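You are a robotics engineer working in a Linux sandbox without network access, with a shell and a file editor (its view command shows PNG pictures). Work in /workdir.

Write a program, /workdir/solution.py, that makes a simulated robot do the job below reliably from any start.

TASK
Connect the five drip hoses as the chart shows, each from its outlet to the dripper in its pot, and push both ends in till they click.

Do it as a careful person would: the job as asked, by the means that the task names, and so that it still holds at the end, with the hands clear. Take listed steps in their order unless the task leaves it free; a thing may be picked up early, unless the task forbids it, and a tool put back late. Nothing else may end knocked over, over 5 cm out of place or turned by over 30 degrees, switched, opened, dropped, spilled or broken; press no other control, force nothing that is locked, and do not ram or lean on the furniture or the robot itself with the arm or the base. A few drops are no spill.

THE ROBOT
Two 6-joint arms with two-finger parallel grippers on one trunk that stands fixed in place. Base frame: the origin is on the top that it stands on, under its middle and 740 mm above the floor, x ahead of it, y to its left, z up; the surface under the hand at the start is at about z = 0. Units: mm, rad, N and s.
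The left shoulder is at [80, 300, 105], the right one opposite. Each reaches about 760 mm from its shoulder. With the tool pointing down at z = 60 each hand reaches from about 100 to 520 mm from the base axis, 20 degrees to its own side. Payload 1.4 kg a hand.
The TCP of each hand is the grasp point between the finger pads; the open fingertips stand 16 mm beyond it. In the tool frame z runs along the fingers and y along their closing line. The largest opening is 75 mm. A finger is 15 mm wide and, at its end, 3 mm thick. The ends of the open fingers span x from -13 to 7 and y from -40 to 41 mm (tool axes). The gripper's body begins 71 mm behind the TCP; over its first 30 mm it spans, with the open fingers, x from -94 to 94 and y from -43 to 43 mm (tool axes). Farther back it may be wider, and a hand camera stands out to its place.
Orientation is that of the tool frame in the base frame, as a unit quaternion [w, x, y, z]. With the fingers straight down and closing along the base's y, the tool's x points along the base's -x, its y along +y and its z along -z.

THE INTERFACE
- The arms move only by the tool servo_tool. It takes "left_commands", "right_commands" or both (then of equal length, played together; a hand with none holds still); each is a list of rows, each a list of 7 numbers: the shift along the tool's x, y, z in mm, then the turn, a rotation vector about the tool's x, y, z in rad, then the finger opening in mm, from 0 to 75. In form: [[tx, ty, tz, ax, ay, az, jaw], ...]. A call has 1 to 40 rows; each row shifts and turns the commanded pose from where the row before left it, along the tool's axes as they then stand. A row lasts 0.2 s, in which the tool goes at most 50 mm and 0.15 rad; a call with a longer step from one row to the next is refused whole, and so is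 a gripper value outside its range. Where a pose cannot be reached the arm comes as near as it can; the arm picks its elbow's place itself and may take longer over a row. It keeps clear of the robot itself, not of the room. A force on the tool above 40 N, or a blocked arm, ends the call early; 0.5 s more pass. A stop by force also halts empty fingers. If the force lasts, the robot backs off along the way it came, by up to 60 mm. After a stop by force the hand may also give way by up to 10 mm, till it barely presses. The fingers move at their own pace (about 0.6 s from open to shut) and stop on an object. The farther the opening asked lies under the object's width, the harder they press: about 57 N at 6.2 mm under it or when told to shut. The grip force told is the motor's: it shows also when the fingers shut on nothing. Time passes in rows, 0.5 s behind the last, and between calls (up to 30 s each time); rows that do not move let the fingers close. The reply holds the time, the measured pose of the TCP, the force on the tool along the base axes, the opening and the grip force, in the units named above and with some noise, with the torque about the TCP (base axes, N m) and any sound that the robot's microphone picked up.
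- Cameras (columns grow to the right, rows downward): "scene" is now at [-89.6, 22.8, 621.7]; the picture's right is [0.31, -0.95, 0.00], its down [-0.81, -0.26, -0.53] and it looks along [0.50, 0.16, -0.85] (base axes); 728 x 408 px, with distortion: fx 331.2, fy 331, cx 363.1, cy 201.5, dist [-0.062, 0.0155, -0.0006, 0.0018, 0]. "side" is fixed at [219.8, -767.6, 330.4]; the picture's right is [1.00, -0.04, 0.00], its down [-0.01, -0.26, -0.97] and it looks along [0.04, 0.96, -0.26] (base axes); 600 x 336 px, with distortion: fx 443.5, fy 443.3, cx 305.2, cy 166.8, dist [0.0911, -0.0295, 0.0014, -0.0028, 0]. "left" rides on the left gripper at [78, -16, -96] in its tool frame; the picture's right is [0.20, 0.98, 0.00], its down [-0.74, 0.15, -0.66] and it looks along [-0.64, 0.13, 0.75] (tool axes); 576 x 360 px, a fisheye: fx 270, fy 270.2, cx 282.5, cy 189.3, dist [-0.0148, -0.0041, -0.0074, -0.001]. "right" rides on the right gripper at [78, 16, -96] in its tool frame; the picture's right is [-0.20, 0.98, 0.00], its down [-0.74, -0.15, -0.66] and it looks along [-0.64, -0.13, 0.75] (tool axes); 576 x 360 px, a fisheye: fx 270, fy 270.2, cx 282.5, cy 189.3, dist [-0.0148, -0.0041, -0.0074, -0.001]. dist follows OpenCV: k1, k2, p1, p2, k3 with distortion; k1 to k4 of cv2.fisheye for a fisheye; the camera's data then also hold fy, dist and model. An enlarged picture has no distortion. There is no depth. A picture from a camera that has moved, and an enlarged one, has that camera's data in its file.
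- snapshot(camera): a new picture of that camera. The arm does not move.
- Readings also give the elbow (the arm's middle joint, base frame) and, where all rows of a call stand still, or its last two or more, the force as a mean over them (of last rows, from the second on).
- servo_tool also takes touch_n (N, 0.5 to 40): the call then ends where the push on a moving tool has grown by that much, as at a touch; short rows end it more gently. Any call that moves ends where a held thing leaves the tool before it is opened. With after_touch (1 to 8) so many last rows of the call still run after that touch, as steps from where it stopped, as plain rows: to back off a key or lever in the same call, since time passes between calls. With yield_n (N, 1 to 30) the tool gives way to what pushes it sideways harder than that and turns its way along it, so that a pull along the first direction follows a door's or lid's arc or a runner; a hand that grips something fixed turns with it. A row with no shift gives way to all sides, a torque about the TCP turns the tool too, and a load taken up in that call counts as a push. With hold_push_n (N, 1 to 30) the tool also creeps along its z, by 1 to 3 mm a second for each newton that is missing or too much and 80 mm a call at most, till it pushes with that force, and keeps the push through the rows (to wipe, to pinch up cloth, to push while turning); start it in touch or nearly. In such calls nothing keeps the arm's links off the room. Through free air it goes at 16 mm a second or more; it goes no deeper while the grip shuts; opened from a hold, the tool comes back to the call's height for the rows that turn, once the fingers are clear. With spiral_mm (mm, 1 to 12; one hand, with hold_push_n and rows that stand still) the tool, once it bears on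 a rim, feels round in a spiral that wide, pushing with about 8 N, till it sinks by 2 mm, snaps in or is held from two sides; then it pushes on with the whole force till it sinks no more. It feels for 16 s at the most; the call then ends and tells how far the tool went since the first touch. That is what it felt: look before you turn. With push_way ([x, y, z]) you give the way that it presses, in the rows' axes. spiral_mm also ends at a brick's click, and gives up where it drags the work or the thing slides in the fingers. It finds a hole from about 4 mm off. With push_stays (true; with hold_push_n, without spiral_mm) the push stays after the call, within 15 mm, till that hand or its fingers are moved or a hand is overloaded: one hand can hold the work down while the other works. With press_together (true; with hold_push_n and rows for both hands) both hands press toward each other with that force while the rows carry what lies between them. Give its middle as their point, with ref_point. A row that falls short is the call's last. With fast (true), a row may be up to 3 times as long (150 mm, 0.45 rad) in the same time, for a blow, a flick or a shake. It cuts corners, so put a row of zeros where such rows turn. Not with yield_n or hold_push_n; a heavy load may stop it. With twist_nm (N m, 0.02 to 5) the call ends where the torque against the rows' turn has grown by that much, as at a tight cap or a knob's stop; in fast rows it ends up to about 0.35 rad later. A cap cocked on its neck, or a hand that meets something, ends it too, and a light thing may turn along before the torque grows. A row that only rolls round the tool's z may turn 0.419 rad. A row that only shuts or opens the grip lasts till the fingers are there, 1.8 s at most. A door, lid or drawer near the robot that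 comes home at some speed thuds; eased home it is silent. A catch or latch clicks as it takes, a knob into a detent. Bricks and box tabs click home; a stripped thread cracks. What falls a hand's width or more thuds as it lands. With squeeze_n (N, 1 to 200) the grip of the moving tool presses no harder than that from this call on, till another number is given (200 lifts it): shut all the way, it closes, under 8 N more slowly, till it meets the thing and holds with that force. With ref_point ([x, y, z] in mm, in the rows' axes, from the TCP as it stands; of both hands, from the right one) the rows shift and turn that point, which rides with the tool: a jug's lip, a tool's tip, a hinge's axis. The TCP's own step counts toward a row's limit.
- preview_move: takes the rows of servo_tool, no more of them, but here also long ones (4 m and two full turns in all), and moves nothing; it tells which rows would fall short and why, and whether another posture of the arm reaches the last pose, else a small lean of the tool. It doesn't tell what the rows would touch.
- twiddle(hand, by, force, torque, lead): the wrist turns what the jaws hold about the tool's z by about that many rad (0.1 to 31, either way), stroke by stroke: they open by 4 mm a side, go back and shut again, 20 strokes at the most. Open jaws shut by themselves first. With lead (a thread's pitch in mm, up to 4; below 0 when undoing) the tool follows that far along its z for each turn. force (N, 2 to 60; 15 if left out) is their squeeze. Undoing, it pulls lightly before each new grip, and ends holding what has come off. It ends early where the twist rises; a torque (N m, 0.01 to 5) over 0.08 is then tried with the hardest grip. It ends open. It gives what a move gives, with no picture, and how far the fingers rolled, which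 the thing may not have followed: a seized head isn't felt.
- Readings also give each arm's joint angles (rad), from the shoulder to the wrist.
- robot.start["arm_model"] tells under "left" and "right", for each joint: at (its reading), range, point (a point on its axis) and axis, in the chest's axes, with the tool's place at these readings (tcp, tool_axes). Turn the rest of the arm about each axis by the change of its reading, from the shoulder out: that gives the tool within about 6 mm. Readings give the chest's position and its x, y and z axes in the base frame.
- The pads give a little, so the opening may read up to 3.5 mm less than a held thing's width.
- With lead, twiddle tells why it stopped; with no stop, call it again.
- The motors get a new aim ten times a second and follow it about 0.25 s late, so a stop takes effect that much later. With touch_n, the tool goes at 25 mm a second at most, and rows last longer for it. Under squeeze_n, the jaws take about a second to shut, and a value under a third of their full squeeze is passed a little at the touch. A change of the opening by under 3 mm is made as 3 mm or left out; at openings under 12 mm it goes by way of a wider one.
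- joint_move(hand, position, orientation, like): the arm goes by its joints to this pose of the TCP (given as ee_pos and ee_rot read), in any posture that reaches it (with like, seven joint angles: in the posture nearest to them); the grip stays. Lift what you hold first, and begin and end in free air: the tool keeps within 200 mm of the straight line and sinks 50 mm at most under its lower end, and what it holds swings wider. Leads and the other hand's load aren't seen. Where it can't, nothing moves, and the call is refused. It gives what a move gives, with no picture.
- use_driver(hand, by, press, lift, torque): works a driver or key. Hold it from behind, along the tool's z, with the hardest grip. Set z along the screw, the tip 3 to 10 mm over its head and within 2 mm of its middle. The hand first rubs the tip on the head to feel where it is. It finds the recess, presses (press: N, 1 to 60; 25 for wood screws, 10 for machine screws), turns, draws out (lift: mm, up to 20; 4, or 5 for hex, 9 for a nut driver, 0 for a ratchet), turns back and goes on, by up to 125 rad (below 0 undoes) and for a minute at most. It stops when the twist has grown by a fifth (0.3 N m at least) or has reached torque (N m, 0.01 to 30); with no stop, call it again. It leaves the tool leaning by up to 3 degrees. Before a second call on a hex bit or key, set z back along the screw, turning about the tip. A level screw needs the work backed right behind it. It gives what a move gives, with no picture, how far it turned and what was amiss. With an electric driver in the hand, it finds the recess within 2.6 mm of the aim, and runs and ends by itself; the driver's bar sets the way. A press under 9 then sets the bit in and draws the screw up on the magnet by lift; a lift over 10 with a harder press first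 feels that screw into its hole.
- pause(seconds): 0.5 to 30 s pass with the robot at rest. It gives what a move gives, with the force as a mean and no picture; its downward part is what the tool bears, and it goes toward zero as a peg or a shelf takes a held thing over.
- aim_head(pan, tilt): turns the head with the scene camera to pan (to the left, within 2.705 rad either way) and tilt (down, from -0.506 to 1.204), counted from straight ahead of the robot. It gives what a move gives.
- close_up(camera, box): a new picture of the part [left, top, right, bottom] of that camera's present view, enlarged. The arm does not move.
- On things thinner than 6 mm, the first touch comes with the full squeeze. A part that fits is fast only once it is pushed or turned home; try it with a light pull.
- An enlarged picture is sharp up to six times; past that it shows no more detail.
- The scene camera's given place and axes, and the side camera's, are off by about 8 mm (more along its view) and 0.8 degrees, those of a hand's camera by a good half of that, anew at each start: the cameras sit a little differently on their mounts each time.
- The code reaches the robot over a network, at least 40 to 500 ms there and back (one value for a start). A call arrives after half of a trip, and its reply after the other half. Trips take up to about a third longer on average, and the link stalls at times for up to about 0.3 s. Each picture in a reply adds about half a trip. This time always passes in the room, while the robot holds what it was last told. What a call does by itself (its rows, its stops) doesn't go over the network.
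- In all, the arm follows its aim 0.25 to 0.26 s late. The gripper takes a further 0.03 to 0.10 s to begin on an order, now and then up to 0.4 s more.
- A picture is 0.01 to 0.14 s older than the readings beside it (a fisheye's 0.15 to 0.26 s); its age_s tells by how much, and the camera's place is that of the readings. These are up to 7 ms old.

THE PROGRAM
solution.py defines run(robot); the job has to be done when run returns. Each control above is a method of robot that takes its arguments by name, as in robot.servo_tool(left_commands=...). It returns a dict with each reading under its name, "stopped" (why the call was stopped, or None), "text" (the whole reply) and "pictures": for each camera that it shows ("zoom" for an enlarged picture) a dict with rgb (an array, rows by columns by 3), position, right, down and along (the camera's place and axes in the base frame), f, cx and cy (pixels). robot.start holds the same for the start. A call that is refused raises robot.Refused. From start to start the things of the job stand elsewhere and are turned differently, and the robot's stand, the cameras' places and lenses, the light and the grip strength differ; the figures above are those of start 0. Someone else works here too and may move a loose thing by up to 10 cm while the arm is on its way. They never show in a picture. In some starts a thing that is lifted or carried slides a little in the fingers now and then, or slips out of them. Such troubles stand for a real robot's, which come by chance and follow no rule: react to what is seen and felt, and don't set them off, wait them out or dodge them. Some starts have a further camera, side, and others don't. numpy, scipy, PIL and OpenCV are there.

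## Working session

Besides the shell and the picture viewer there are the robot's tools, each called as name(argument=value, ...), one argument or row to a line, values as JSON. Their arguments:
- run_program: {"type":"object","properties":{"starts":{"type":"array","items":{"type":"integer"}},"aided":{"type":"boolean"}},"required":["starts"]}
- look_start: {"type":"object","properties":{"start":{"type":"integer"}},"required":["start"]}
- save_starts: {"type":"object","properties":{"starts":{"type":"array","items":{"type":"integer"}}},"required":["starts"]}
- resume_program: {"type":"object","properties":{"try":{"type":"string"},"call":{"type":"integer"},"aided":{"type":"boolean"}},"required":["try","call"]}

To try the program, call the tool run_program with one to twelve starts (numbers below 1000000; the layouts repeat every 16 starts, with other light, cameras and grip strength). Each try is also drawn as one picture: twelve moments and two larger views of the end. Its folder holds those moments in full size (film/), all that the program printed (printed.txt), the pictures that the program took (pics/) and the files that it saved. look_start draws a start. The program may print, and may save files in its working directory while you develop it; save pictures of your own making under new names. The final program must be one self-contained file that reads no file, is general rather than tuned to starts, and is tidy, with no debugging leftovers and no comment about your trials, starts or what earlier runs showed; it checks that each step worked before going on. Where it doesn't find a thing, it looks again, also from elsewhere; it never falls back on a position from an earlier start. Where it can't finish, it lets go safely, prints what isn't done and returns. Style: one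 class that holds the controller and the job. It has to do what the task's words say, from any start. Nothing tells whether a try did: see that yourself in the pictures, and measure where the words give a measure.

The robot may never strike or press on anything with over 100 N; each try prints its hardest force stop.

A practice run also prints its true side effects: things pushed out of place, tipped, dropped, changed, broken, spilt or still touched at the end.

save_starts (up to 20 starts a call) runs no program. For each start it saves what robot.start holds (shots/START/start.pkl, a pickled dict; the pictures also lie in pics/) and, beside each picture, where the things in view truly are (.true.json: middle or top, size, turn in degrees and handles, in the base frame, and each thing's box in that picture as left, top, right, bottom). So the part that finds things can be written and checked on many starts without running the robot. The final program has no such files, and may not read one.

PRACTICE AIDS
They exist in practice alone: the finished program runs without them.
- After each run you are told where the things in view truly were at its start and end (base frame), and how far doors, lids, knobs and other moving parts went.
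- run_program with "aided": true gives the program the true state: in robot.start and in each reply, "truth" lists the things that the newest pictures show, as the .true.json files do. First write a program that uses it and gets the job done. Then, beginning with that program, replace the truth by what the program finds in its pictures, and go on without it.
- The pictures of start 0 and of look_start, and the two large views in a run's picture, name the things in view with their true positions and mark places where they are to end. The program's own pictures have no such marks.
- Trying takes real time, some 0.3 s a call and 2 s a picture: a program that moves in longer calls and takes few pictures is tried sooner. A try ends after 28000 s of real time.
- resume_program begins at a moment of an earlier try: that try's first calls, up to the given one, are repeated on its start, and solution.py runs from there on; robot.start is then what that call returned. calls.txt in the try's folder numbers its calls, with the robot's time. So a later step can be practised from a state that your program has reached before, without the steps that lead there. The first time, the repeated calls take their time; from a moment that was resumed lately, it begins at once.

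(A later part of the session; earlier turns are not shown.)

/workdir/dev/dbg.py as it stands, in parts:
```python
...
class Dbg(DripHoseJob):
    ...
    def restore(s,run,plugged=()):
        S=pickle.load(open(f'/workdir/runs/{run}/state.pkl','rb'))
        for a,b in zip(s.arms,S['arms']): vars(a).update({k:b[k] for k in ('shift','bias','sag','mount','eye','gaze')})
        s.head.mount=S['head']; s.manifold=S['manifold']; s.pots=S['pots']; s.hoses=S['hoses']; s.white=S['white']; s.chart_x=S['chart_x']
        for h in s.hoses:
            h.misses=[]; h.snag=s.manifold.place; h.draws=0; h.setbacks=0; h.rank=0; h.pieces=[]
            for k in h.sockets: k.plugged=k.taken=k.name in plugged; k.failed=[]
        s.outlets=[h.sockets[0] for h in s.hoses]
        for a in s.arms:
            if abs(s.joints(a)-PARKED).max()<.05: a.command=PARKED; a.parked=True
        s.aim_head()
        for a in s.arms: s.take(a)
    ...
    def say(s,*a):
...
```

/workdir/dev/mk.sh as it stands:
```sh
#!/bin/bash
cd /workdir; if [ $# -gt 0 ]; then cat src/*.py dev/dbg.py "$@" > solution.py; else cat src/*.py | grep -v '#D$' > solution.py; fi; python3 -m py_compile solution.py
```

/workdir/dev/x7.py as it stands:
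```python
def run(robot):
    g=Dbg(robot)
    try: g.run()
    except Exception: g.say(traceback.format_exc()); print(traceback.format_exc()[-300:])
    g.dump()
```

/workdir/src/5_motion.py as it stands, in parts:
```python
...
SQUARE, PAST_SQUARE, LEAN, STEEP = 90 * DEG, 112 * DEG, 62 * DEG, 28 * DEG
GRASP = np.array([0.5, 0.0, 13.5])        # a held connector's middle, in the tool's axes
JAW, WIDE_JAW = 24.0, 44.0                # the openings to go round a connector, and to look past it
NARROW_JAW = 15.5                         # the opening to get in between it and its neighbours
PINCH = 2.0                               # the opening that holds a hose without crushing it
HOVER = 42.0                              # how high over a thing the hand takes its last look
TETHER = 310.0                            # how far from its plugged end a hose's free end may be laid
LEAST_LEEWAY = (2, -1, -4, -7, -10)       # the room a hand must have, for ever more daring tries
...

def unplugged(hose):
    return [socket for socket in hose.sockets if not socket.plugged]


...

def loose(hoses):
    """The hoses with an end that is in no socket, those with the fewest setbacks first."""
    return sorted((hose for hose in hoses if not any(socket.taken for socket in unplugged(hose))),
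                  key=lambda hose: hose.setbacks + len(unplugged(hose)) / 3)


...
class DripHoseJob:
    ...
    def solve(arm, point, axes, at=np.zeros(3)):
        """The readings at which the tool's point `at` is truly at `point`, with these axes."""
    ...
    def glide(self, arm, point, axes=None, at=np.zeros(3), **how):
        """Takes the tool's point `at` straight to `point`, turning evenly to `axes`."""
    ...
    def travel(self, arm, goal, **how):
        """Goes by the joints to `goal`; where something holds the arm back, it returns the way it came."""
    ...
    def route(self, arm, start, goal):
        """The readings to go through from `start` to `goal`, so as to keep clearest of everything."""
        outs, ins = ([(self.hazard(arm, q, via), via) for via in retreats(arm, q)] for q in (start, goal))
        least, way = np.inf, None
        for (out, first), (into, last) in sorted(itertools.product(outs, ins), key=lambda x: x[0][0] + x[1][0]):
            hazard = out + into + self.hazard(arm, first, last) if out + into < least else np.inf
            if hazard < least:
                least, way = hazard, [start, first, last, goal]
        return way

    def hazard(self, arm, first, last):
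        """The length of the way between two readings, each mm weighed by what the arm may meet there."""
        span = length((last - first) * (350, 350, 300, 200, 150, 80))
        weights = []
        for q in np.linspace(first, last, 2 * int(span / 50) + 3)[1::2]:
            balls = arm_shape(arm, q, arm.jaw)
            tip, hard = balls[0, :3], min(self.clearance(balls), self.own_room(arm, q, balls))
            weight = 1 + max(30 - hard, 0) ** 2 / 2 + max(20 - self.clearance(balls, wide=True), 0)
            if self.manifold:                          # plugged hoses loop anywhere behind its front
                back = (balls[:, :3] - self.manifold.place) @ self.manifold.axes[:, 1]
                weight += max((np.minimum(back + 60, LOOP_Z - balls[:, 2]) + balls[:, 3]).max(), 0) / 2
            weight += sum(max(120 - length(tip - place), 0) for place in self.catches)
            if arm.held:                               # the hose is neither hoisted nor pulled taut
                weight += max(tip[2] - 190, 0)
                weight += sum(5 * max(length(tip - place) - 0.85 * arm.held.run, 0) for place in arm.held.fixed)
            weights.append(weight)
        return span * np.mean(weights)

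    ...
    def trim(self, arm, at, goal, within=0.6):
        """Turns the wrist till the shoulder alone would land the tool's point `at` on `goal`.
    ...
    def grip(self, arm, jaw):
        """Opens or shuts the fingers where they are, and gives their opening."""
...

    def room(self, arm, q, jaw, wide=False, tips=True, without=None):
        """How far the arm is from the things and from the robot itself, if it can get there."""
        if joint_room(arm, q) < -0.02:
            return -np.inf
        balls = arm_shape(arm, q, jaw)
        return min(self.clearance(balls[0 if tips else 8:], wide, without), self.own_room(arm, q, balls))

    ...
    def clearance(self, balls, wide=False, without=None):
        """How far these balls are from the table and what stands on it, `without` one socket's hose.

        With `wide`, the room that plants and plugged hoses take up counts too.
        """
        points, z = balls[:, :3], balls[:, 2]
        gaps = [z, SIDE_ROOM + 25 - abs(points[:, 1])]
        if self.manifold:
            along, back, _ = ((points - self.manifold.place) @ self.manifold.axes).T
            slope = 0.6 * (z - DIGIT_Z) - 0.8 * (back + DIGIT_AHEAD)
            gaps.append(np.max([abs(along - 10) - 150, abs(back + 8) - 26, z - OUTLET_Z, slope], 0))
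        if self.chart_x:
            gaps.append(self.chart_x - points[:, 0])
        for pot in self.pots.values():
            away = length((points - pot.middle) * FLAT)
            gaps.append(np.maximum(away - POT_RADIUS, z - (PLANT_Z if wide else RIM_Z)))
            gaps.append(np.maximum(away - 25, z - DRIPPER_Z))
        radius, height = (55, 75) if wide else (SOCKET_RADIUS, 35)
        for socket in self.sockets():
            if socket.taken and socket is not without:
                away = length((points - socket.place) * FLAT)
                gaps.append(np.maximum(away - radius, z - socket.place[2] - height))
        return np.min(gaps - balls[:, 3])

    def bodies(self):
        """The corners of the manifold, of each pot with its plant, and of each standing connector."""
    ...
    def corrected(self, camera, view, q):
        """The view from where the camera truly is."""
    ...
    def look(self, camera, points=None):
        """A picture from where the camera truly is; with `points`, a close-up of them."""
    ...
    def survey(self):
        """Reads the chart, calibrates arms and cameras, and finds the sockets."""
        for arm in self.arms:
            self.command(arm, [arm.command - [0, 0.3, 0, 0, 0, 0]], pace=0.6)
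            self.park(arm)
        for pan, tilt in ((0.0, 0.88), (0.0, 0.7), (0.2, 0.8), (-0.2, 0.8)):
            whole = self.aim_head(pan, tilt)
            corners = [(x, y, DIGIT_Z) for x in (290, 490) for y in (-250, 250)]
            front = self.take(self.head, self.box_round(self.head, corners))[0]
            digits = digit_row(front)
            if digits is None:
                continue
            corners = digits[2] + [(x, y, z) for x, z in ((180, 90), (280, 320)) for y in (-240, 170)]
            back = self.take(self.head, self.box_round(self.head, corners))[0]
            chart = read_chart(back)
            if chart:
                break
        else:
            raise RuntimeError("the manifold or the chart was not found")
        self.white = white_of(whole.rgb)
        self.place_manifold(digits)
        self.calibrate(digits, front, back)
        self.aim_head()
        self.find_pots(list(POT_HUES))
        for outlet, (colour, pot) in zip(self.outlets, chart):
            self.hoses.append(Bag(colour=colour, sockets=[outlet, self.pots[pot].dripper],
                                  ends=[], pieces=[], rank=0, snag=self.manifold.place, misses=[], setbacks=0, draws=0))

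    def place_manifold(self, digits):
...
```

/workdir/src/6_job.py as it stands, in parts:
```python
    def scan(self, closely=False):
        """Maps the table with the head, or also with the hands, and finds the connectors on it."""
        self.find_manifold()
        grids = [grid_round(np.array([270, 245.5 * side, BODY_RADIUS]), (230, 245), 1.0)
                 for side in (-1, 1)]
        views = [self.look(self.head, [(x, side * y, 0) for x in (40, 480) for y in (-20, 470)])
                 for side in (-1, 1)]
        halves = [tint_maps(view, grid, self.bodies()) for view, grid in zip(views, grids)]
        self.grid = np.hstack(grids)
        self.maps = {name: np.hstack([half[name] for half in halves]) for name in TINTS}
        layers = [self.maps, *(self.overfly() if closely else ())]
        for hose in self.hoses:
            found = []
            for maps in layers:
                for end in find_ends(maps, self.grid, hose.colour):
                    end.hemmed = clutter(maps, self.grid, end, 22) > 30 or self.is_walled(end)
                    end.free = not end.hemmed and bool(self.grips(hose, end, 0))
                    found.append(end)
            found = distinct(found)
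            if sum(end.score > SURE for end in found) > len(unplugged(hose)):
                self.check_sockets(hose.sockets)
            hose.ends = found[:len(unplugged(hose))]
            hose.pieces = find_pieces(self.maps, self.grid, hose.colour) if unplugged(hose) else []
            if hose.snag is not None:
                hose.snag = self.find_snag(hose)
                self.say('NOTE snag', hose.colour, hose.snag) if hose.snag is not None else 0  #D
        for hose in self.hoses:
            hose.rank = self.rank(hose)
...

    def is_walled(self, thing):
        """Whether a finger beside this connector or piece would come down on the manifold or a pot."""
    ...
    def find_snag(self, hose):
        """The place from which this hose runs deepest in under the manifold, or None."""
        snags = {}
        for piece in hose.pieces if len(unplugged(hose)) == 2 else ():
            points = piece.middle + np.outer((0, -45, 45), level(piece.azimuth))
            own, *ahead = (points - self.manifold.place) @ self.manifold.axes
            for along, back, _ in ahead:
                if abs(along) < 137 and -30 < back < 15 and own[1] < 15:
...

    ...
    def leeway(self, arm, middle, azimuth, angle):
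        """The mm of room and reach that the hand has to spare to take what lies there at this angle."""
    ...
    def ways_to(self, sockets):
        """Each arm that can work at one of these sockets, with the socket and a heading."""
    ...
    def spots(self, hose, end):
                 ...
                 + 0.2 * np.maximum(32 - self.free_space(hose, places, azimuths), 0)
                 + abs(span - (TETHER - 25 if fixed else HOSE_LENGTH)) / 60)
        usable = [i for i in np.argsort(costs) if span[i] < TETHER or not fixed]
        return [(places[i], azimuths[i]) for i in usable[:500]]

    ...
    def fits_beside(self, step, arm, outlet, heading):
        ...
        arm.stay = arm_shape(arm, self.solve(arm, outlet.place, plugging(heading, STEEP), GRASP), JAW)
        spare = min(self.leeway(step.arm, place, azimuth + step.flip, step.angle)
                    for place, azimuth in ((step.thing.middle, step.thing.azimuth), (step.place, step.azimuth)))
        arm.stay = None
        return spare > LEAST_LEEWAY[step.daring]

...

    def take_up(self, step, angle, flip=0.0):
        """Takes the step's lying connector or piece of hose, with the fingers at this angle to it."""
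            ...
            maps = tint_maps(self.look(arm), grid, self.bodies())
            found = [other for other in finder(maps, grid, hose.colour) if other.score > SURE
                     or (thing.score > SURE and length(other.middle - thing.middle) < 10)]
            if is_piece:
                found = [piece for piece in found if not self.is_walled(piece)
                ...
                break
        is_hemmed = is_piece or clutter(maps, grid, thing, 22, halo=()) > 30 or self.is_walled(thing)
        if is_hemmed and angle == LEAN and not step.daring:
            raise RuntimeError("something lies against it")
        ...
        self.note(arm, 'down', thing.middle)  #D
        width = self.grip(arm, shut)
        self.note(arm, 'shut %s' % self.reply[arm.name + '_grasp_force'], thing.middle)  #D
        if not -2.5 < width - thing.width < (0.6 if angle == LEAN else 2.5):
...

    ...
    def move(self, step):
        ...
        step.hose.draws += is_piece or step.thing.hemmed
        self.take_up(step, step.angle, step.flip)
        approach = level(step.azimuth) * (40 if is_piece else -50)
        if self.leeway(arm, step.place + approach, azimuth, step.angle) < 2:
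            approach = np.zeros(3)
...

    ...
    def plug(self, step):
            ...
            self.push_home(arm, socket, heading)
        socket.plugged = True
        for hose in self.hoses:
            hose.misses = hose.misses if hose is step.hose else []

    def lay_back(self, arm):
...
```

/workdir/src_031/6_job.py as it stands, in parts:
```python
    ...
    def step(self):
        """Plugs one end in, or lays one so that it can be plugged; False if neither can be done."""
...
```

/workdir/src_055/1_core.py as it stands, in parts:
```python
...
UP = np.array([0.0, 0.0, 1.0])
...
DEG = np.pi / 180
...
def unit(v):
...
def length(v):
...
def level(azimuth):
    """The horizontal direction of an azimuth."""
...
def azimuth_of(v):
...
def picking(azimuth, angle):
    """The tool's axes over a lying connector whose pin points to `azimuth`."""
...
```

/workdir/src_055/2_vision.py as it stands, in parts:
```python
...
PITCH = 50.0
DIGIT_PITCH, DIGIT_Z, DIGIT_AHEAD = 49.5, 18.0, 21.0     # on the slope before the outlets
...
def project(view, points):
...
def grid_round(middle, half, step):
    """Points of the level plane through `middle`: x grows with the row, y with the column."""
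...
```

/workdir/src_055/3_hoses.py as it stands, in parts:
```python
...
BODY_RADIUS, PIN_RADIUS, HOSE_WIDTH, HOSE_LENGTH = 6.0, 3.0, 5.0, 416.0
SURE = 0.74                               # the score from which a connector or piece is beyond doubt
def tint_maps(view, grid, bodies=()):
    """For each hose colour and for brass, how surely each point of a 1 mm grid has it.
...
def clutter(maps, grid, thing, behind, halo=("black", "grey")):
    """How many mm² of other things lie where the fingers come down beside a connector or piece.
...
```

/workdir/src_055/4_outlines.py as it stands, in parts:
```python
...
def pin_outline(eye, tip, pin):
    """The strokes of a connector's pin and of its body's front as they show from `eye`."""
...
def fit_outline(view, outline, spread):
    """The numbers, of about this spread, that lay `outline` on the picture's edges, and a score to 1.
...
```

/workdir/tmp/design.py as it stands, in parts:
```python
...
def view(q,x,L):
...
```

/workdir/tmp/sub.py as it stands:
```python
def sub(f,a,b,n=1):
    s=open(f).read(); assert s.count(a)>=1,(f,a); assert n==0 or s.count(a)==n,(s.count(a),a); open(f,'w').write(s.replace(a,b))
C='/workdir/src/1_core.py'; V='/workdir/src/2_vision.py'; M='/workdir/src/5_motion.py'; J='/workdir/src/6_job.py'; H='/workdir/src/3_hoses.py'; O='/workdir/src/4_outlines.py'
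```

View /workdir/tmp/a.png

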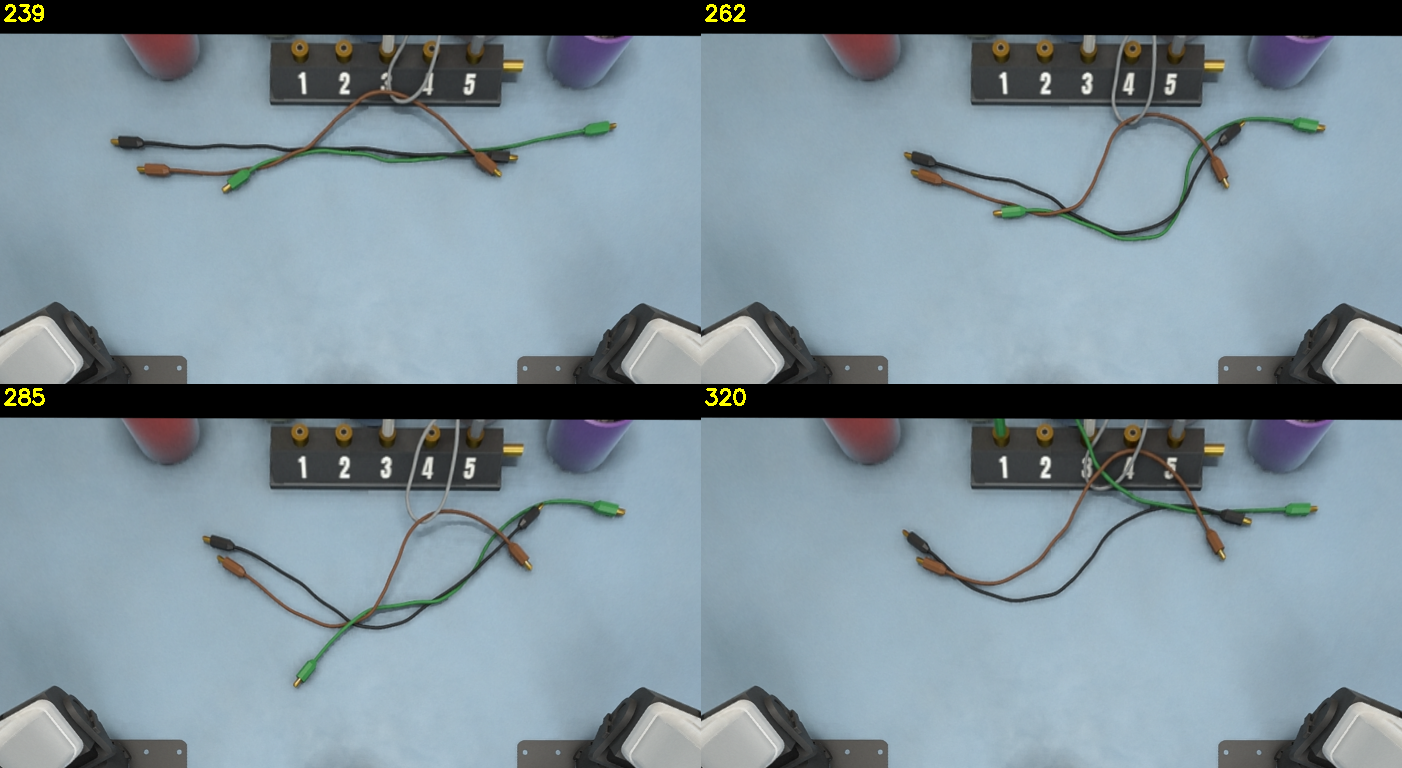

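```bash
cd /workdir; cat > tmp/e1.py <<'E'
exec(open('/workdir/tmp/sub.py').read())
sub(M,'''def loose(hoses):
    """The hoses with an end that is in no socket, those with the fewest setbacks first."""
    return sorted((hose for hose in hoses if not any(socket.taken for socket in unplugged(hose))),
                  key=lambda hose: hose.setbacks + len(unplugged(hose)) / 3)
''','''def movable(hoses, daring):
    """The hoses with a loose end that haven't been moved about too often, the least trouble first."""
    loose = [hose for hose in hoses if len(hose.laid) < 4 + 2 * daring
             and not any(socket.taken for socket in unplugged(hose))]
    return sorted(loose, key=lambda hose: hose.setbacks + len(unplugged(hose)) / 3)
''')
sub(J,'loose(hoses)','movable(hoses, daring)',3)
sub(M,'''            self.hoses.append(Bag(colour=colour, sockets=[outlet, self.pots[pot].dripper],
                                  ends=[], pieces=[], rank=0, snag=self.manifold.place, misses=[], setbacks=0, draws=0))
''','''            self.hoses.append(new_hose(colour, [outlet, self.pots[pot].dripper]))
''')
sub(M,'''def unplugged(hose):''','''def new_hose(colour, sockets):
    return Bag(colour=colour, sockets=sockets,
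               ends=[], pieces=[], rank=0,             # what was last seen of it on the table
               snag=None, is_clear=False,              # where it runs under the manifold, if it may
               misses=[], laid=[],                     # where it was missed, and where it was laid
               draws=0, setbacks=0)


def unplugged(hose):''')
sub(J,'''            if hose.snag is not None:
                hose.snag = self.find_snag(hose)
''','''            if not hose.is_clear:
                hose.snag = self.find_snag(hose)
                hose.is_clear = hose.snag is None
''')
sub(J,'''                 + abs(span - (TETHER - 25 if fixed else HOSE_LENGTH)) / 60)
''','''                 + abs(span - (TETHER - 25 if fixed else HOSE_LENGTH) + 20 * len(hose.laid)) / 60
                 + 3 * sum(length(places - place) < 40 for place in hose.laid))
''')
sub(J,'''        self.take_up(step, step.angle, step.flip)
''','''        self.take_up(step, step.angle, step.flip)
        step.hose.laid.append(step.place)
''')
sub(J,'''        socket.plugged = True
        for hose in self.hoses:
            hose.misses = hose.misses if hose is step.hose else []
''','''        socket.plugged = True
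        for hose in self.hoses:
            hose.laid, hose.misses = [], hose.misses if hose is step.hose else []
''')
sub('/workdir/dev/dbg.py','h.snag=s.manifold.place;','h.snag=None; h.is_clear=False; h.laid=[];')
sub('/workdir/tmp/t10.py','h.misses=[];','h.misses=[]; h.laid=[]; h.is_clear=k!=1;')
E
python3 tmp/e1.py; grep -v '#D$' -h src/*.py | awk 'length>110{print length": "$0}'; cat src/1_core.py | sed -n 20,145p
```

```text
115:     x, score = fit_outline(view, lambda x: pin_outline(view.place, tip + x[:3] @ ways, unit(pin + x[3] * ways[1])),
112:         for (out, first), (into, last) in sorted(itertools.product(outs, ins), key=lambda x: x[0][0] + x[1][0]):
112:                 weight += sum(5 * max(length(tip - place) - 0.85 * arm.held.run, 0) for place in arm.held.fixed)
121:             expected = self.manifold.place + [(PITCH * i, -DIGIT_AHEAD, DIGIT_Z) for i in (-2, 2)] @ self.manifold.axes.T
114:         marks = Bag(row=np.array([*digits.mean(0)[:2], azimuth_of(digits[4] - digits[0])]), slip=np.zeros((5, 3)),
113:             errors = [project(self.corrected(*shot), points[[i for i, _ in seen]]) - [pixel for _, pixel in seen]
116:                 costs[heading] = (abs(heading + arm.side * 0.2) + 0.08 * max(10 - room, 0) + 0.04 * max(55 - own, 0)
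118:                      if not fixed_ends(hose) or (piece.middle - self.manifold.place) @ self.manifold.axes[:, 1] < -35]
111:                 lifts = self.ways_to(sorted(self.outlets, key=lambda outlet: length(outlet.place - hose.snag)))
112:                     for place, azimuth in ((step.thing.middle, step.thing.azimuth), (step.place, step.azimuth)))
116:         self.glide(arm, thing.middle + 14 * UP, axes, GRASP, jaw=NARROW_JAW if is_hemmed else JAW, pace=0.5, rest=1)
DEG = np.pi / 180
CUBE = np.array(list(itertools.product((-1.0, 1.0), repeat=3)))

# The arms.
JOINTS = [0, 1, 3, 4, 5, 6]                              # the readings that belong to real joints
SHOULDER, UPPER_ARM, FOREARM, WRIST = (20.0, 41.0), 264.0, (245.0, 60.0), 74.0
WRIST_IN_TOOL = np.array([-44.0, 0.0, -166.3])
STIFFNESS = np.array([80.0, 80.0, 80.0, 10.0, 10.0, 10.0]) * 1000       # N mm per rad
FINGER_TIP = np.array([6.0, 1.5, 15.0])                  # the end as the camera sees it, when shut
FRICTION = np.array([5.0, 9.0, 9.0, 10.0, 8.0, 7.0]) / 1000             # a joint's lag in rad


def unit(v):
    v = np.asarray(v, float)
    return v / (np.linalg.norm(v, axis=-1, keepdims=True) + 1e-12)


def length(v):
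    return np.linalg.norm(v, axis=-1)


def level(azimuth):
    """The horizontal direction of an azimuth."""
    return np.stack([np.cos(azimuth), np.sin(azimuth), np.zeros_like(azimuth, float)], -1)


def azimuth_of(v):
    return np.arctan2(v[1], v[0])


def turn(vector):
    return cv2.Rodrigues(np.asarray(vector, float))[0]


def turn_vector(matrix):
    return Rotation.from_matrix(matrix).as_rotvec()


def axes_from(z, x):
    """The right-handed axes with this z, and with x as near to the given one as can be."""
    z = unit(z)
    x = unit(x - z * (x @ z))
    return np.column_stack([x, np.cross(z, x), z])


def holding(pin, front, angle):
    """The tool's axes when a pin points along `pin`, at `angle` to the fingers.

    The hand and its camera lie toward `front`, which is square to the pin.
    """
    return axes_from(np.cos(angle) * pin - np.sin(angle) * front,
                     np.sin(angle) * pin + np.cos(angle) * front)


def picking(azimuth, angle):
    """The tool's axes over a lying connector whose pin points to `azimuth`."""
    return holding(level(azimuth), UP, angle)


def plugging(heading, angle):
    """The tool's axes at an upright connector that the hand comes to along `heading`."""
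    return holding(-UP, -level(heading), angle)


def forward(arm, q):
    """The tool's place and axes, and a point on and the direction of each joint's axis."""
    steps = [(0, 0, 0), (SHOULDER[0], 0, SHOULDER[1]), (0, 0, UPPER_ARM),
             (FOREARM[0], 0, FOREARM[1]), (0, 0, -WRIST), (0, 0, 0)]
    own = np.array([(0, 0, -arm.side), (0, 1, 0), (0, 1, 0), (0, 1, 0),
                    (arm.side, 0, 0), (0, 0, arm.side)], float)
    angles = q - np.array([0, 0, 1, 1, 1, 0]) * np.pi / 2
    place, axes, points, directions = arm.base, np.eye(3), [], []
    for step, axis, angle in zip(steps, own, angles):
        place = place + axes @ step
        points.append(place)
        directions.append(axes @ axis)
        axes = axes @ turn(axis * angle)
    axes = axes * [-1, 1, -1]
    return place - axes @ WRIST_IN_TOOL, axes, np.array(points), np.array(directions)


def inverse(arm, place, axes):
    """The joint angles for a pose of the tool; not finite where it is out of reach."""
    wrist = place + axes @ WRIST_IN_TOOL - arm.base
    swing = azimuth_of(wrist)
    m = turn(-swing * UP) @ (axes * [-1, 1, -1])
    pitch, yaw = np.arctan2(m[0, 2], m[2, 2]), -np.arcsin(np.clip(m[1, 2], -1, 1))
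    out = np.hypot(*wrist[:2]) - SHOULDER[0] + WRIST * np.sin(pitch)
    up = wrist[2] - SHOULDER[1] + WRIST * np.cos(pitch)
    forearm = np.hypot(*FOREARM)
    cosine = (out ** 2 + up ** 2 - UPPER_ARM ** 2 - forearm ** 2) / (2 * UPPER_ARM * forearm)
    if abs(cosine) > 1:
        return np.full(6, np.nan)
    bend = np.arccos(cosine)
    lift = np.arctan2(out, up) - np.arctan2(forearm * np.sin(bend), UPPER_ARM + forearm * cosine)
    elbow = bend - np.arctan2(*FOREARM) + np.pi / 2
    return np.array([-arm.side * swing, lift, elbow, pitch - lift - elbow + np.pi,
                     arm.side * yaw + np.pi / 2, arm.side * np.arctan2(m[1, 0], m[1, 1])])


def joint_room(arm, q):
    """How far the joints are from their limits and from a stretched elbow; -1 if out of reach."""
    if not np.isfinite(q).all():
        return -1.0
    bend = q[2] + np.arctan2(*FOREARM) - np.pi / 2
    return min((q - arm.limits[:, 0]).min(), (arm.limits[:, 1] - q).min(), 0.43 * bend ** 2)


def joint_load(arm, q, force, at):
    """The joints' torques for a force at a point that is given in the tool's axes."""
    place, axes, points, directions = forward(arm, q)
    return np.cross(directions, place + axes @ at - points) @ force


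def joint_error(arm, q):
    """By how much the joints truly stand off their readings: a bias, and a sag under the hand."""
    moment = joint_load(arm, q, -UP, np.array([-30.0, 0.0, -100.0])) / 100
    return arm.bias + arm.sag * moment


def truly(arm, q):
    """What `forward` gives, for where the arm truly is at these readings."""
    place, axes, points, directions = forward(arm, q + joint_error(arm, q))
    return place + arm.shift, axes, points + arm.shift, directions
```

```bash
cd /workdir; cat src/2_vision.py src/4_outlines.py
```

```text
# The things of the job.
POT_HUES = {"red": 356, "orange": 22, "yellow": 45, "blue": 215, "purple": 275}
CHART_BARS = {"green": (0.22, 0.56, 0.32), "black": (0.22, 0.22, 0.24), "white": (1.0, 1.0, 1.0),
              "brown": (0.55, 0.37, 0.28), "grey": (0.68, 0.69, 0.74)}         # as parts of white
PITCH = 50.0
DIGIT_PITCH, DIGIT_Z, DIGIT_AHEAD = 49.5, 18.0, 21.0     # on the slope before the outlets
OUTLET_Z, DRIPPER_Z, RIM_Z, PLANT_Z = 44.0, 95.0, 78.0, 150.0
OUTLET_HEIGHT, DRIPPER_HEIGHT = 10.0, 20.3
POT_RADIUS, SOCKET_RADIUS, RING_RADIUS = 46.0, 9.5, 3.9


def view_of(picture):
    """A picture with its camera's data, as the functions below take it."""
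    u, _, vt = np.linalg.svd(np.column_stack([picture[k] for k in ("right", "down", "along")]))
    return Bag(rgb=np.asarray(picture["rgb"], np.float32), axes=u @ vt,
               place=np.array(picture["position"], float),
               focal=np.array([picture["f"], picture.get("fy", picture["f"])]),
               centre=np.array([picture["cx"], picture["cy"]]),
               dist=picture.get("dist"), fisheye=picture.get("model") == "fisheye")


def placed(view, place, axes):
    return Bag(**{**vars(view), "place": place, "axes": axes})


def through_lens(view, xy):
    """Where the lens puts what an ideal camera of its kind would show at xy."""
    if view.dist is None:
        return xy
    x, y, k = xy[..., 0], xy[..., 1], view.dist
    r2 = x * x + y * y
    if view.fisheye:
        r2 = np.minimum(r2, 1.7)
        return xy * (1 + r2 * (k[0] + r2 * (k[1] + r2 * (k[2] + r2 * k[3]))))[..., None]
    gain = 1 + r2 * (k[0] + r2 * (k[1] + r2 * k[4]))
    return np.stack([x * gain + 2 * k[2] * x * y + k[3] * (r2 + 2 * x * x),
                     y * gain + 2 * k[3] * x * y + k[2] * (r2 + 2 * y * y)], -1)


def project(view, points):
    seen = (np.asarray(points, float) - view.place) @ view.axes
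    if view.fisheye:
        xy = unit(seen[..., :2]) * np.arctan2(length(seen[..., :2]), seen[..., 2])[..., None]
    else:
        xy = seen[..., :2] / np.maximum(seen[..., 2:], 1.0)
    return through_lens(view, xy) * view.focal + view.centre


def on_level(view, pixels, z):
    """The points at height z that these pixels show."""
    bent = (np.asarray(pixels, float) - view.centre) / view.focal
    xy = bent.copy()
    for _ in range(10):
        xy += bent - through_lens(view, xy)
    off = length(xy)[..., None]
    rays = np.concatenate([unit(xy) * np.sin(off), np.cos(off)] if view.fisheye
                          else [xy, np.ones_like(off)], -1) @ view.axes.T
    return view.place + rays * ((z - view.place[2]) / rays[..., 2])[..., None]


def sample(image, pixels):
    """The image at these pixels, which come as rows by columns by 2; zero outside of it."""
    return cv2.remap(image, np.asarray(pixels, np.float32), None, cv2.INTER_LINEAR)


def blur(image, sigma):
    return cv2.GaussianBlur(image, (0, 0), sigma)


def disc(diameter):
    return cv2.getStructuringElement(cv2.MORPH_ELLIPSE, (int(diameter) | 1,) * 2)


def grid_round(middle, half, step):
    """Points of the level plane through `middle`: x grows with the row, y with the column."""
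    half = np.broadcast_to(half, 2)
    x, y = (np.arange(-h, h + step / 2, step) for h in half)
    return middle + np.stack(np.meshgrid(x, y, [0.0], indexing="ij"), -1)[:, :, 0]


def peak_of(scores):
    return np.unravel_index(np.argmax(scores), scores.shape)


def white_of(rgb):
    soft = blur(rgb, 1.2)
    pale = soft.min(-1)
    return soft[pale >= np.percentile(pale, 98)].mean(0)


def pot_colour_masks(rgb, white):
    """For each pot colour, the pixels that have it."""
    hue, saturation, value = cv2.split(cv2.cvtColor(blur(rgb, 0.7) / white, cv2.COLOR_RGB2HSV))
    off = np.abs((hue[..., None] - list(POT_HUES.values()) + 180) % 360 - 180)
    vivid = (saturation > 0.4) & (value > 0.3) & (off.min(-1) < 22)
    least = {"blue": 0.55, "yellow": 0.6, "orange": 0.6}
    return {name: vivid & (off.argmin(-1) == i) & (saturation > least.get(name, 0))
            for i, name in enumerate(POT_HUES)}


def blobs(mask, least, widest):
    """Each blob's window in the picture, its mask there, and the mask of a band round it."""
    count, labels, stats, _ = cv2.connectedComponentsWithStats(mask.astype(np.uint8))
    for i, (left, top, width, height, area) in enumerate(stats[1:], 1):
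        inside = min(left, top, mask.shape[1] - left - width, mask.shape[0] - top - height) > 4
        if inside and area >= least and max(width, height) <= widest:
            window = np.s_[top - 5:top + height + 5, left - 5:left + width + 5]
            blob = (labels[window] == i).astype(np.uint8)
            yield window, blob > 0, cv2.dilate(blob, disc(9)) > cv2.dilate(blob, disc(5))


def middle_of(window, weights):
    rows, columns = np.mgrid[window]
    return np.array([(weights * columns).sum(), (weights * rows).sum()]) / weights.sum()


def digit_spots(view):
    """The middles of white marks on black, as the manifold's digits are."""
    pale = blur(view.rgb, 0.6).min(-1)
    ground = cv2.morphologyEx(pale, cv2.MORPH_OPEN, disc(21))
    spots = []
    for window, blob, band in blobs((pale > 1.7 * ground + 15) & (ground < 100), 10, 70):
        bright, dark = np.percentile(pale[window][blob], 80), np.percentile(pale[window][band], 90)
        red, _, blue = np.median(view.rgb[window][band], 0)
        if bright > 100 and dark < 0.55 * bright and red < 1.6 * blue + 10:        # not a ring on brass
            near = cv2.dilate(blob.astype(np.uint8), disc(5))
            spots.append(middle_of(window, near * np.maximum(pale[window] - dark, 0)))
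    return np.reshape(spots, (-1, 2))


def icon_spots(view):
    """The middle of each pot icon of the chart that is in full view, by its colour."""
    white = white_of(view.rgb)
    pale = (view.rgb / white).min(-1)
    spots = {}
    for name, mask in pot_colour_masks(view.rgb, white).items():
        mask = cv2.morphologyEx(mask.astype(np.uint8), cv2.MORPH_OPEN, disc(5))
        found = [(blob.sum(), *middle_of(window, blob)) for window, blob, band in blobs(mask, 40, 90)
                 if np.percentile(pale[window][band], 15) > 0.65 and blob.mean() > 0.2]
        if found:
            spots[name] = np.array(max(found)[1:])
    return spots


def read_chart(view):
    """The hose and the pot colour of each line of the chart from the top down, or None."""
    icons = icon_spots(view)
    if len(icons) < len(POT_HUES):
        return None
    pots = sorted(icons, key=lambda name: icons[name][1])
    pitches = np.gradient([icons[name][1] for name in pots])
    misfit = []
    for name, pitch in zip(pots, pitches):
        window = np.stack(np.meshgrid(np.linspace(-1.4, -0.9, 9), np.linspace(0, 0.45, 24)), -1)
        strip = sample(view.rgb, icons[name] + pitch * window).mean(1)
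        paper = np.percentile(strip, 85, axis=0)
        bar = min((np.median(strip[i:i + 9], 0) for i in range(16)), key=np.sum) / paper
        misfit.append(length(bar - np.array(list(CHART_BARS.values()))))
    order = min(itertools.permutations(range(len(pots))),
                key=lambda order: np.array(misfit)[range(len(pots)), order].sum())
    if max(row[i] for row, i in zip(misfit, order)) > 0.35:
        return None
    return [(list(CHART_BARS)[i], pot) for i, pot in zip(order, pots)]


def digit_row(view):
    """The places of the manifold's five digits from left to right, or None."""
    spots = on_level(view, digit_spots(view), DIGIT_Z)
    rows = []
    for first, last in itertools.permutations(spots, 2):
        if first[1] > last[1] and abs(length(last - first) - 4 * PITCH) < 14:
            gaps = length(np.linspace(first, last, 5)[:, None] - spots)
            if gaps.min(1).max() < 5:
                rows.append((gaps.min(1).sum(), spots[gaps.argmin(1)]))
    return min(rows, key=lambda row: row[0])[1] if rows else None


def match_digits(expected, spots, gate):
    """Pairs of digit number and pixel: within `gate`, or without one by the whole row's pattern."""
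    if not len(spots):
        return []
    offsets = spots[None] - expected[:, None]
    if gate is None:
        gate = 0.35 * length(np.diff(expected, axis=0)).min()
        shift = min(offsets[2], key=lambda shift: length(offsets - shift).min(1).max())
        offsets = offsets - shift
        if length(offsets).min(1).max() > gate:
            return []
    return [(i, spots[gaps.argmin()]) for i, gaps in enumerate(length(offsets)) if gaps.min() <= gate]


def finger_tips(view, expected, behind):
    """The pixels of the two dark fingertips, which point from `behind` to about `expected`."""
    grey = blur(view.rgb.max(-1), 1.0)
    dark = (grey < 0.62 * np.percentile(grey, 70)).astype(np.uint8)
    _, labels = cv2.connectedComponents(cv2.morphologyEx(dark, cv2.MORPH_OPEN, disc(5)))
    tips = []
    for tip, root in zip(expected, behind):
        pixels = np.argwhere(labels)[:, ::-1]
        if not len(pixels):
            return None
        column, row = pixels[length(pixels - root).argmin()]
        pixels = np.argwhere(labels == labels[row, column])[:, ::-1]
        pixels = pixels[length(pixels - tip) < 1.5 * length(tip - root)]
        ahead = pixels @ unit(tip - root)
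        tips.append(pixels[ahead > ahead.max() - 3].mean(0))
    return np.array(tips)


def find_pot(views, white, name, middle, half):
    """The middle of that pot's rim and how much of the rim is seen, in a region of the table."""
    step = 2.0
    grid = grid_round(middle * FLAT + RIM_Z * UP, half, step)
    masks = [sample(pot_colour_masks(view.rgb, white)[name].astype(np.float32), project(view, grid))
             for view in views]
    radius = length(grid_round(np.zeros(3), POT_RADIUS + 8, step))
    rim, soil = np.abs(radius - POT_RADIUS + 2.5) < 2, radius < POT_RADIUS - 20
    scores = cv2.filter2D(np.max(masks, 0), -1, rim / rim.sum() - soil / soil.sum())
    return grid[peak_of(scores)], scores.max()


def find_ring(view, guess, half):
    """The best place near `guess`, at its height, for a socket's white ring, and its score to 1."""
    step = 0.4
    grid = grid_round(guess, half + 8, step)
    pale = blur(sample(np.log(view.rgb.min(-1) + 20), project(view, grid)), 0.8)
    size = pale.shape[::-1]

    def at(offset):
        return cv2.warpAffine(pale, np.float32([[1, 0, -offset[1] / step], [0, 1, -offset[0] / step]]),
                              size, borderMode=cv2.BORDER_REPLICATE)

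    scores = 0
    for out in level(np.arange(16) * np.pi / 8):
        ridge = at(out * RING_RADIUS) - np.maximum(at(out * 1.6), at(out * 6.6))
        scores = scores + np.clip(ridge / 0.25, -1, 1) / 16
    scores[length(grid - guess) > half] = -1
    return grid[peak_of(scores)], scores.max()


def strokes(first, last, count):
    """A line as short strokes, each a pair of points."""
    points = np.linspace(first, last, count + 1)
    return np.stack([points[:-1], points[1:]], 1)


def socket_outline(eye, top, radius, height):
    """The strokes of an upright cylinder's edges as they show from `eye`."""
    toward = azimuth_of(eye - top)
    grazing = np.arccos(radius / length((eye - top) * FLAT))
    near = radius * level(toward + np.linspace(-grazing, grazing, 25))
    far = radius * level(toward + np.linspace(grazing, 2 * np.pi - grazing, 25))
    arcs = [np.stack([arc[:-1], arc[1:]], 1) for arc in (near, far, near - height * UP)]
    sides = [strokes(point - 0.5 * UP, point - (height - 0.5) * UP, 24) for point in near[[0, -1]]]
    return top + np.concatenate(arcs + sides)


def pin_outline(eye, tip, pin):
    """The strokes of a connector's pin and of its body's front as they show from `eye`."""
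    across = unit(np.cross(pin, eye - tip))
    toward = np.cross(across, pin)
    long, wide = PIN_TIP - BODY_FRONT, PIN_RADIUS
    lines = [((long - 0.5, wide, 0), (2.2, wide, 0), 14), ((1.8, wide - 0.1, 0), (0.2, wide - 0.9, 0), 3),
             ((0, 0, 0), (0, wide - 1.2, 0), 4), ((long, 0, 3), (long, 5.8, 3), 9),
             ((long + 0.3, 6.25, 0), (long + 3, 6.25, 0), 5)]
    half = np.concatenate([strokes(*line) for line in lines])
    return tip + np.concatenate([half, half * (1, -1, 1)]) @ np.array([-pin, across, toward])


def fit_outline(view, outline, spread):
    """The numbers, of about this spread, that lay `outline` on the picture's edges, and a score to 1.

    `outline` turns the numbers into strokes.
    """
    spread = np.array(spread, float)
    x, reach = np.zeros(len(spread)), 2.3 * spread
    for sigma, step in ((5.0, 6.0), (2.5, 2.2), (1.2, 0.8), (1.0, 0.3)):
        drawn = project(view, outline(x))
        middles, normals = drawn.mean(1), unit(drawn[:, 1] - drawn[:, 0]) @ [[0, 1], [-1, 0]]
        effects = np.array([((project(view, outline(x + nudge)).mean(1) - middles) * normals).sum(1)
                            for nudge in np.diag(spread) / 10]) * 10 / spread[:, None]
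        steps = step / np.percentile(abs(effects), 85, axis=1)
        ranges = [np.arange(-n, n + 1) * size for n, size in zip(np.round(reach / steps), steps)]
        changes = np.array(list(itertools.product(*ranges)))
        moves = changes @ effects
        offsets = np.arange(-abs(moves).max() - sigma, abs(moves).max() + sigma + 1, 0.5)
        profiles = sample(blur(view.rgb, sigma), middles[:, None] + offsets[:, None] * normals[:, None])
        rise = length(np.gradient(profiles, axis=1)) * 4 * sigma / (profiles.mean((1, 2))[:, None] + 30)
        edges = np.float32(rise / (rise + 0.2) * (profiles.min(-1) > 0))
        scores = edges[np.arange(len(edges)), np.int32((moves - offsets[0]) * 2 + 0.5)].mean(1)
        best = np.argmax(scores - 0.006 * (((x + changes) / spread) ** 2).sum(1))
        x, reach = x + changes[best], np.minimum(1.6 * steps, 2.3 * spread)
    return x, scores[best]


def fit_pin(view, tip, pin):
    """The shift of a held pin's tip, as its parts across and along the view, its direction, a score."""
    ways = axes_from(tip - view.place, pin).T
    x, score = fit_outline(view, lambda x: pin_outline(view.place, tip + x[:3] @ ways, unit(pin + x[3] * ways[1])),
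                           (2.5, 1.0, 2.0, 0.04))
    return x[:2] @ ways[:2], x[2] * ways[2], unit(pin + x[3] * ways[1]), score


def fit_socket(view, top, height, slack=1.0):
    """The shift of a socket's top, as its parts across and along the view, and a score."""
    ways = axes_from(top - view.place, UP).T
    x, score = fit_outline(view, lambda x: socket_outline(view.place, top + x @ ways, SOCKET_RADIUS, height),
                           np.array([1.2, 1.2, 2.8]) * slack)
    return x[:2] @ ways[:2], x[2] * ways[2], score


def find_socket(view, guess, height):
    """The top of a socket that is within a centimetre of `guess`, seen from above, and a score."""
    rings = sorted((find_ring(view, guess + rise * UP, 13) for rise in (-8, -4, 0, 4, 8)),
                   key=lambda ring: -ring[1])
    starts = [view.place + unit(ring - view.place) * length(guess - view.place) for ring, _ in rings[:2]]
    fits = [(start, *fit_socket(view, start, height, 1.7)) for start in starts + [guess]]
    start, across, along, score = max(fits, key=lambda fit: fit[3])
    return start + across + along, score
```

```bash
cd /workdir; cat > tmp/e1.py <<'E'
exec(open('/workdir/tmp/sub.py').read())
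sub(O,'''    x, score = fit_outline(view, lambda x: pin_outline(view.place, tip + x[:3] @ ways, unit(pin + x[3] * ways[1])),
                           (2.5, 1.0, 2.0, 0.04))
''','''    x, score = fit_outline(
        view, lambda x: pin_outline(view.place, tip + x[:3] @ ways, unit(pin + x[3] * ways[1])),
        (2.5, 1.0, 2.0, 0.04))
''')
sub(M,'''        least, way = np.inf, None
        for (out, first), (into, last) in sorted(itertools.product(outs, ins), key=lambda x: x[0][0] + x[1][0]):
            hazard = out + into + self.hazard(arm, first, last) if out + into < least else np.inf
''','''        pairs = [(out + into, first, last) for out, first in outs for into, last in ins]
        least, way = np.inf, None
        for hazard, first, last in sorted(pairs, key=lambda pair: pair[0]):
            hazard += self.hazard(arm, first, last) if hazard < least else 0
''')
sub(M,'''                back = (balls[:, :3] - self.manifold.place) @ self.manifold.axes[:, 1]
''','''                back = self.from_manifold(balls[:, :3])[:, 1]
''')
sub(M,'''                weight += max(tip[2] - 190, 0)
                weight += sum(5 * max(length(tip - place) - 0.85 * arm.held.run, 0) for place in arm.held.fixed)
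''','''                stretch = max((length(tip - place) for place in arm.held.fixed), default=0)
                weight += max(tip[2] - 190, 0) + 5 * max(stretch - 0.85 * arm.held.run, 0)
''')
sub(M,'''            along, back, _ = ((points - self.manifold.place) @ self.manifold.axes).T
''','''            along, back, _ = self.from_manifold(points).T
''')
sub(M,'''    def room(self, arm, q, jaw''','''    def from_manifold(self, points):
        """How far the points lie to the right of, behind and above the foot of its middle outlet."""
        return (points - self.manifold.place) @ self.manifold.axes

    def room(self, arm, q, jaw''')
sub(M,'''            expected = self.manifold.place + [(PITCH * i, -DIGIT_AHEAD, DIGIT_Z) for i in (-2, 2)] @ self.manifold.axes.T
            if length(digits[[0, 4]] - expected).max() > 9:
''','''            expected = [(PITCH * i, -DIGIT_AHEAD, DIGIT_Z) for i in (-2, 2)]
            if length(self.from_manifold(digits[[0, 4]]) - expected).max() > 9:
''')
sub(M,'''azimuth_of(digits[4] - digits[0])]), slip=np.zeros((5, 3)),
''','''azimuth_of(digits[4] - digits[0])]),
                    slip=np.zeros((5, 3)),
''')
sub(M,'''            errors = [project(self.corrected(*shot), points[[i for i, _ in seen]]) - [pixel for _, pixel in seen]
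                      for shot, seen in zip(shots, pairs) if seen]
''','''            errors = [project(self.corrected(*shot), points[[i for i, _ in seen]])
                      - [pixel for _, pixel in seen] for shot, seen in zip(shots, pairs) if seen]
''')
sub(J,'''                costs[heading] = (abs(heading + arm.side * 0.2) + 0.08 * max(10 - room, 0) + 0.04 * max(55 - own, 0)
                                  + 0.04 * max(22 - beside, 0) + 0.5 * failures)
''','''                costs[heading] = (abs(heading + arm.side * 0.2) + 0.08 * max(10 - room, 0) + 0.5 * failures
                                  + 0.04 * max(55 - own, 0) + 0.04 * max(22 - beside, 0))
''')
sub(J,'''(piece.middle - self.manifold.place) @ self.manifold.axes[:, 1] < -35]''','''self.from_manifold(piece.middle)[1] < -35]''')
sub(J,'''            points = piece.middle + np.outer((0, -45, 45), level(piece.azimuth))
            own, *ahead = (points - self.manifold.place) @ self.manifold.axes
''','''            own, *ahead = self.from_manifold(piece.middle + np.outer((0, -45, 45), level(piece.azimuth)))
''')
sub(J,'''                lifts = self.ways_to(sorted(self.outlets, key=lambda outlet: length(outlet.place - hose.snag)))
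''','''                lifts = sorted(self.ways_to(self.outlets), key=lambda way: length(way[1].place - hose.snag))
''')
sub(J,'''        spare = min(self.leeway(step.arm, place, azimuth + step.flip, step.angle)
                    for place, azimuth in ((step.thing.middle, step.thing.azimuth), (step.place, step.azimuth)))
''','''        spare = min(self.leeway(step.arm, step.thing.middle, step.thing.azimuth + step.flip, step.angle),
                    self.leeway(step.arm, step.place, step.azimuth + step.flip, step.angle))
''')
sub(J,'''        self.glide(arm, thing.middle + 14 * UP, axes, GRASP, jaw=NARROW_JAW if is_hemmed else JAW, pace=0.5, rest=1)
        self.trim(arm, GRASP, thing.middle, 0.7 if is_hemmed else 1.2)
''','''        jaw, within = (NARROW_JAW, 0.7) if is_hemmed else (JAW, 1.2)
        self.glide(arm, thing.middle + 14 * UP, axes, GRASP, jaw=jaw, pace=0.5, rest=1)
        self.trim(arm, GRASP, thing.middle, within)
''')
# split take_up
s=open(J).read()
a=s.index('    def take_up(self'); b=s.index("        if is_hemmed and angle == LEAN and not step.daring:")
new='''    def hover(self, step, angle, flip):
        """Finds the step's connector or piece anew from just above it; tells also if it is hemmed in."""
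        arm, thing, is_piece = step.arm, step.thing, step.thing.width == HOSE_WIDTH
        for _ in range(3):
            q = self.solve(arm, thing.middle + HOVER * UP, picking(thing.azimuth + flip, angle), GRASP)
            self.travel(arm, q, jaw=WIDE_JAW, rest=1)
            grid = grid_round(thing.middle, 60, 1.0)
            self.tag = 'pick'  #D
            maps = tint_maps(self.look(arm), grid, self.bodies())
            found = [other for other in (find_pieces if is_piece else find_ends)(maps, grid, thing.colour)
                     if other.score > SURE or (thing.score > SURE and length(other.middle - thing.middle) < 10)]
            if is_piece:
                found = [piece for piece in found if not self.is_walled(piece)
                         and clutter(maps, grid, piece, 9, halo=()) < 25] or found
            if not found:
                raise RuntimeError("it is not where it was seen")
            last, thing = thing, min(found, key=lambda other: length(other.middle - thing.middle))
            if is_piece:
                thing.azimuth += np.pi * (np.cos(thing.azimuth - last.azimuth) < 0)
            self.say('seen', thing.middle - last.middle, '%.1f %.2f' % ((thing.azimuth - last.azimuth) / DEG, thing.score), 'clutter', clutter(maps, grid, thing, 22, ()))  #D
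            if self.leeway(arm, thing.middle, thing.azimuth + flip, angle) < LEAST_LEEWAY[step.daring] - 4:
                raise RuntimeError("there is no room to take it")
            if length(thing.middle - last.middle) < 10 and np.cos(thing.azimuth - last.azimuth) > 0.98:
                break
        return thing, is_piece or clutter(maps, grid, thing, 22, halo=()) > 30 or self.is_walled(thing)

    def take_up(self, step, angle, flip=0.0):
        """Takes the step's lying connector or piece of hose, with the fingers at this angle to it."""
        arm, hose = step.arm, step.hose
        hose.misses.append((step.thing.middle, angle))
        thing, is_hemmed = self.hover(step, angle, flip)
'''
open(J,'w').write(s[:a]+new+s[b:])
sub(J,'''        width = self.grip(arm, shut)
''','''        shut = PINCH if thing.width == HOSE_WIDTH else 0.0
        width = self.grip(arm, shut)
''')
sub(J,'''                     if other.score > SURE or (thing.score > SURE and length(other.middle - thing.middle) < 10)]
''','''                     if other.score > SURE
                     or (thing.score > SURE and length(other.middle - thing.middle) < 10)]
''')
E
python3 tmp/e1.py; grep -v '#D$' -h src/*.py | awk 'length>110{print length": "$0}'; python3 tmp/t10.py 056_start274,057_start261 1; python3 -m pyflakes --version; dev/mk.sh dev/x7.py
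```

```text
056_start274 [('green', -2000, 2, False), ('black', -1000, 2, True), ('white', 21, 2, False), ('brown', 0, 2, False), ('grey', 0, 2, False)] 2.6s ('green', 'left', 'move', 'MOVE', array([264.65,  99.27,   6.  ]), 5.0, 0, array([250. , -20.5,   6. ]), 84)
057_start261 [('green', 8, 2, False), ('black', 0, 2, False), ('white', 0, 2, False), ('brown', 28, 2, False), ('grey', 0, 2, False)] 3.0s ('white', 'left', 'plug', 'PLUG', 'outlet 3', array([145.3, 184.1,   6. ]), -10)
python3.13: No module named pyflakes
```

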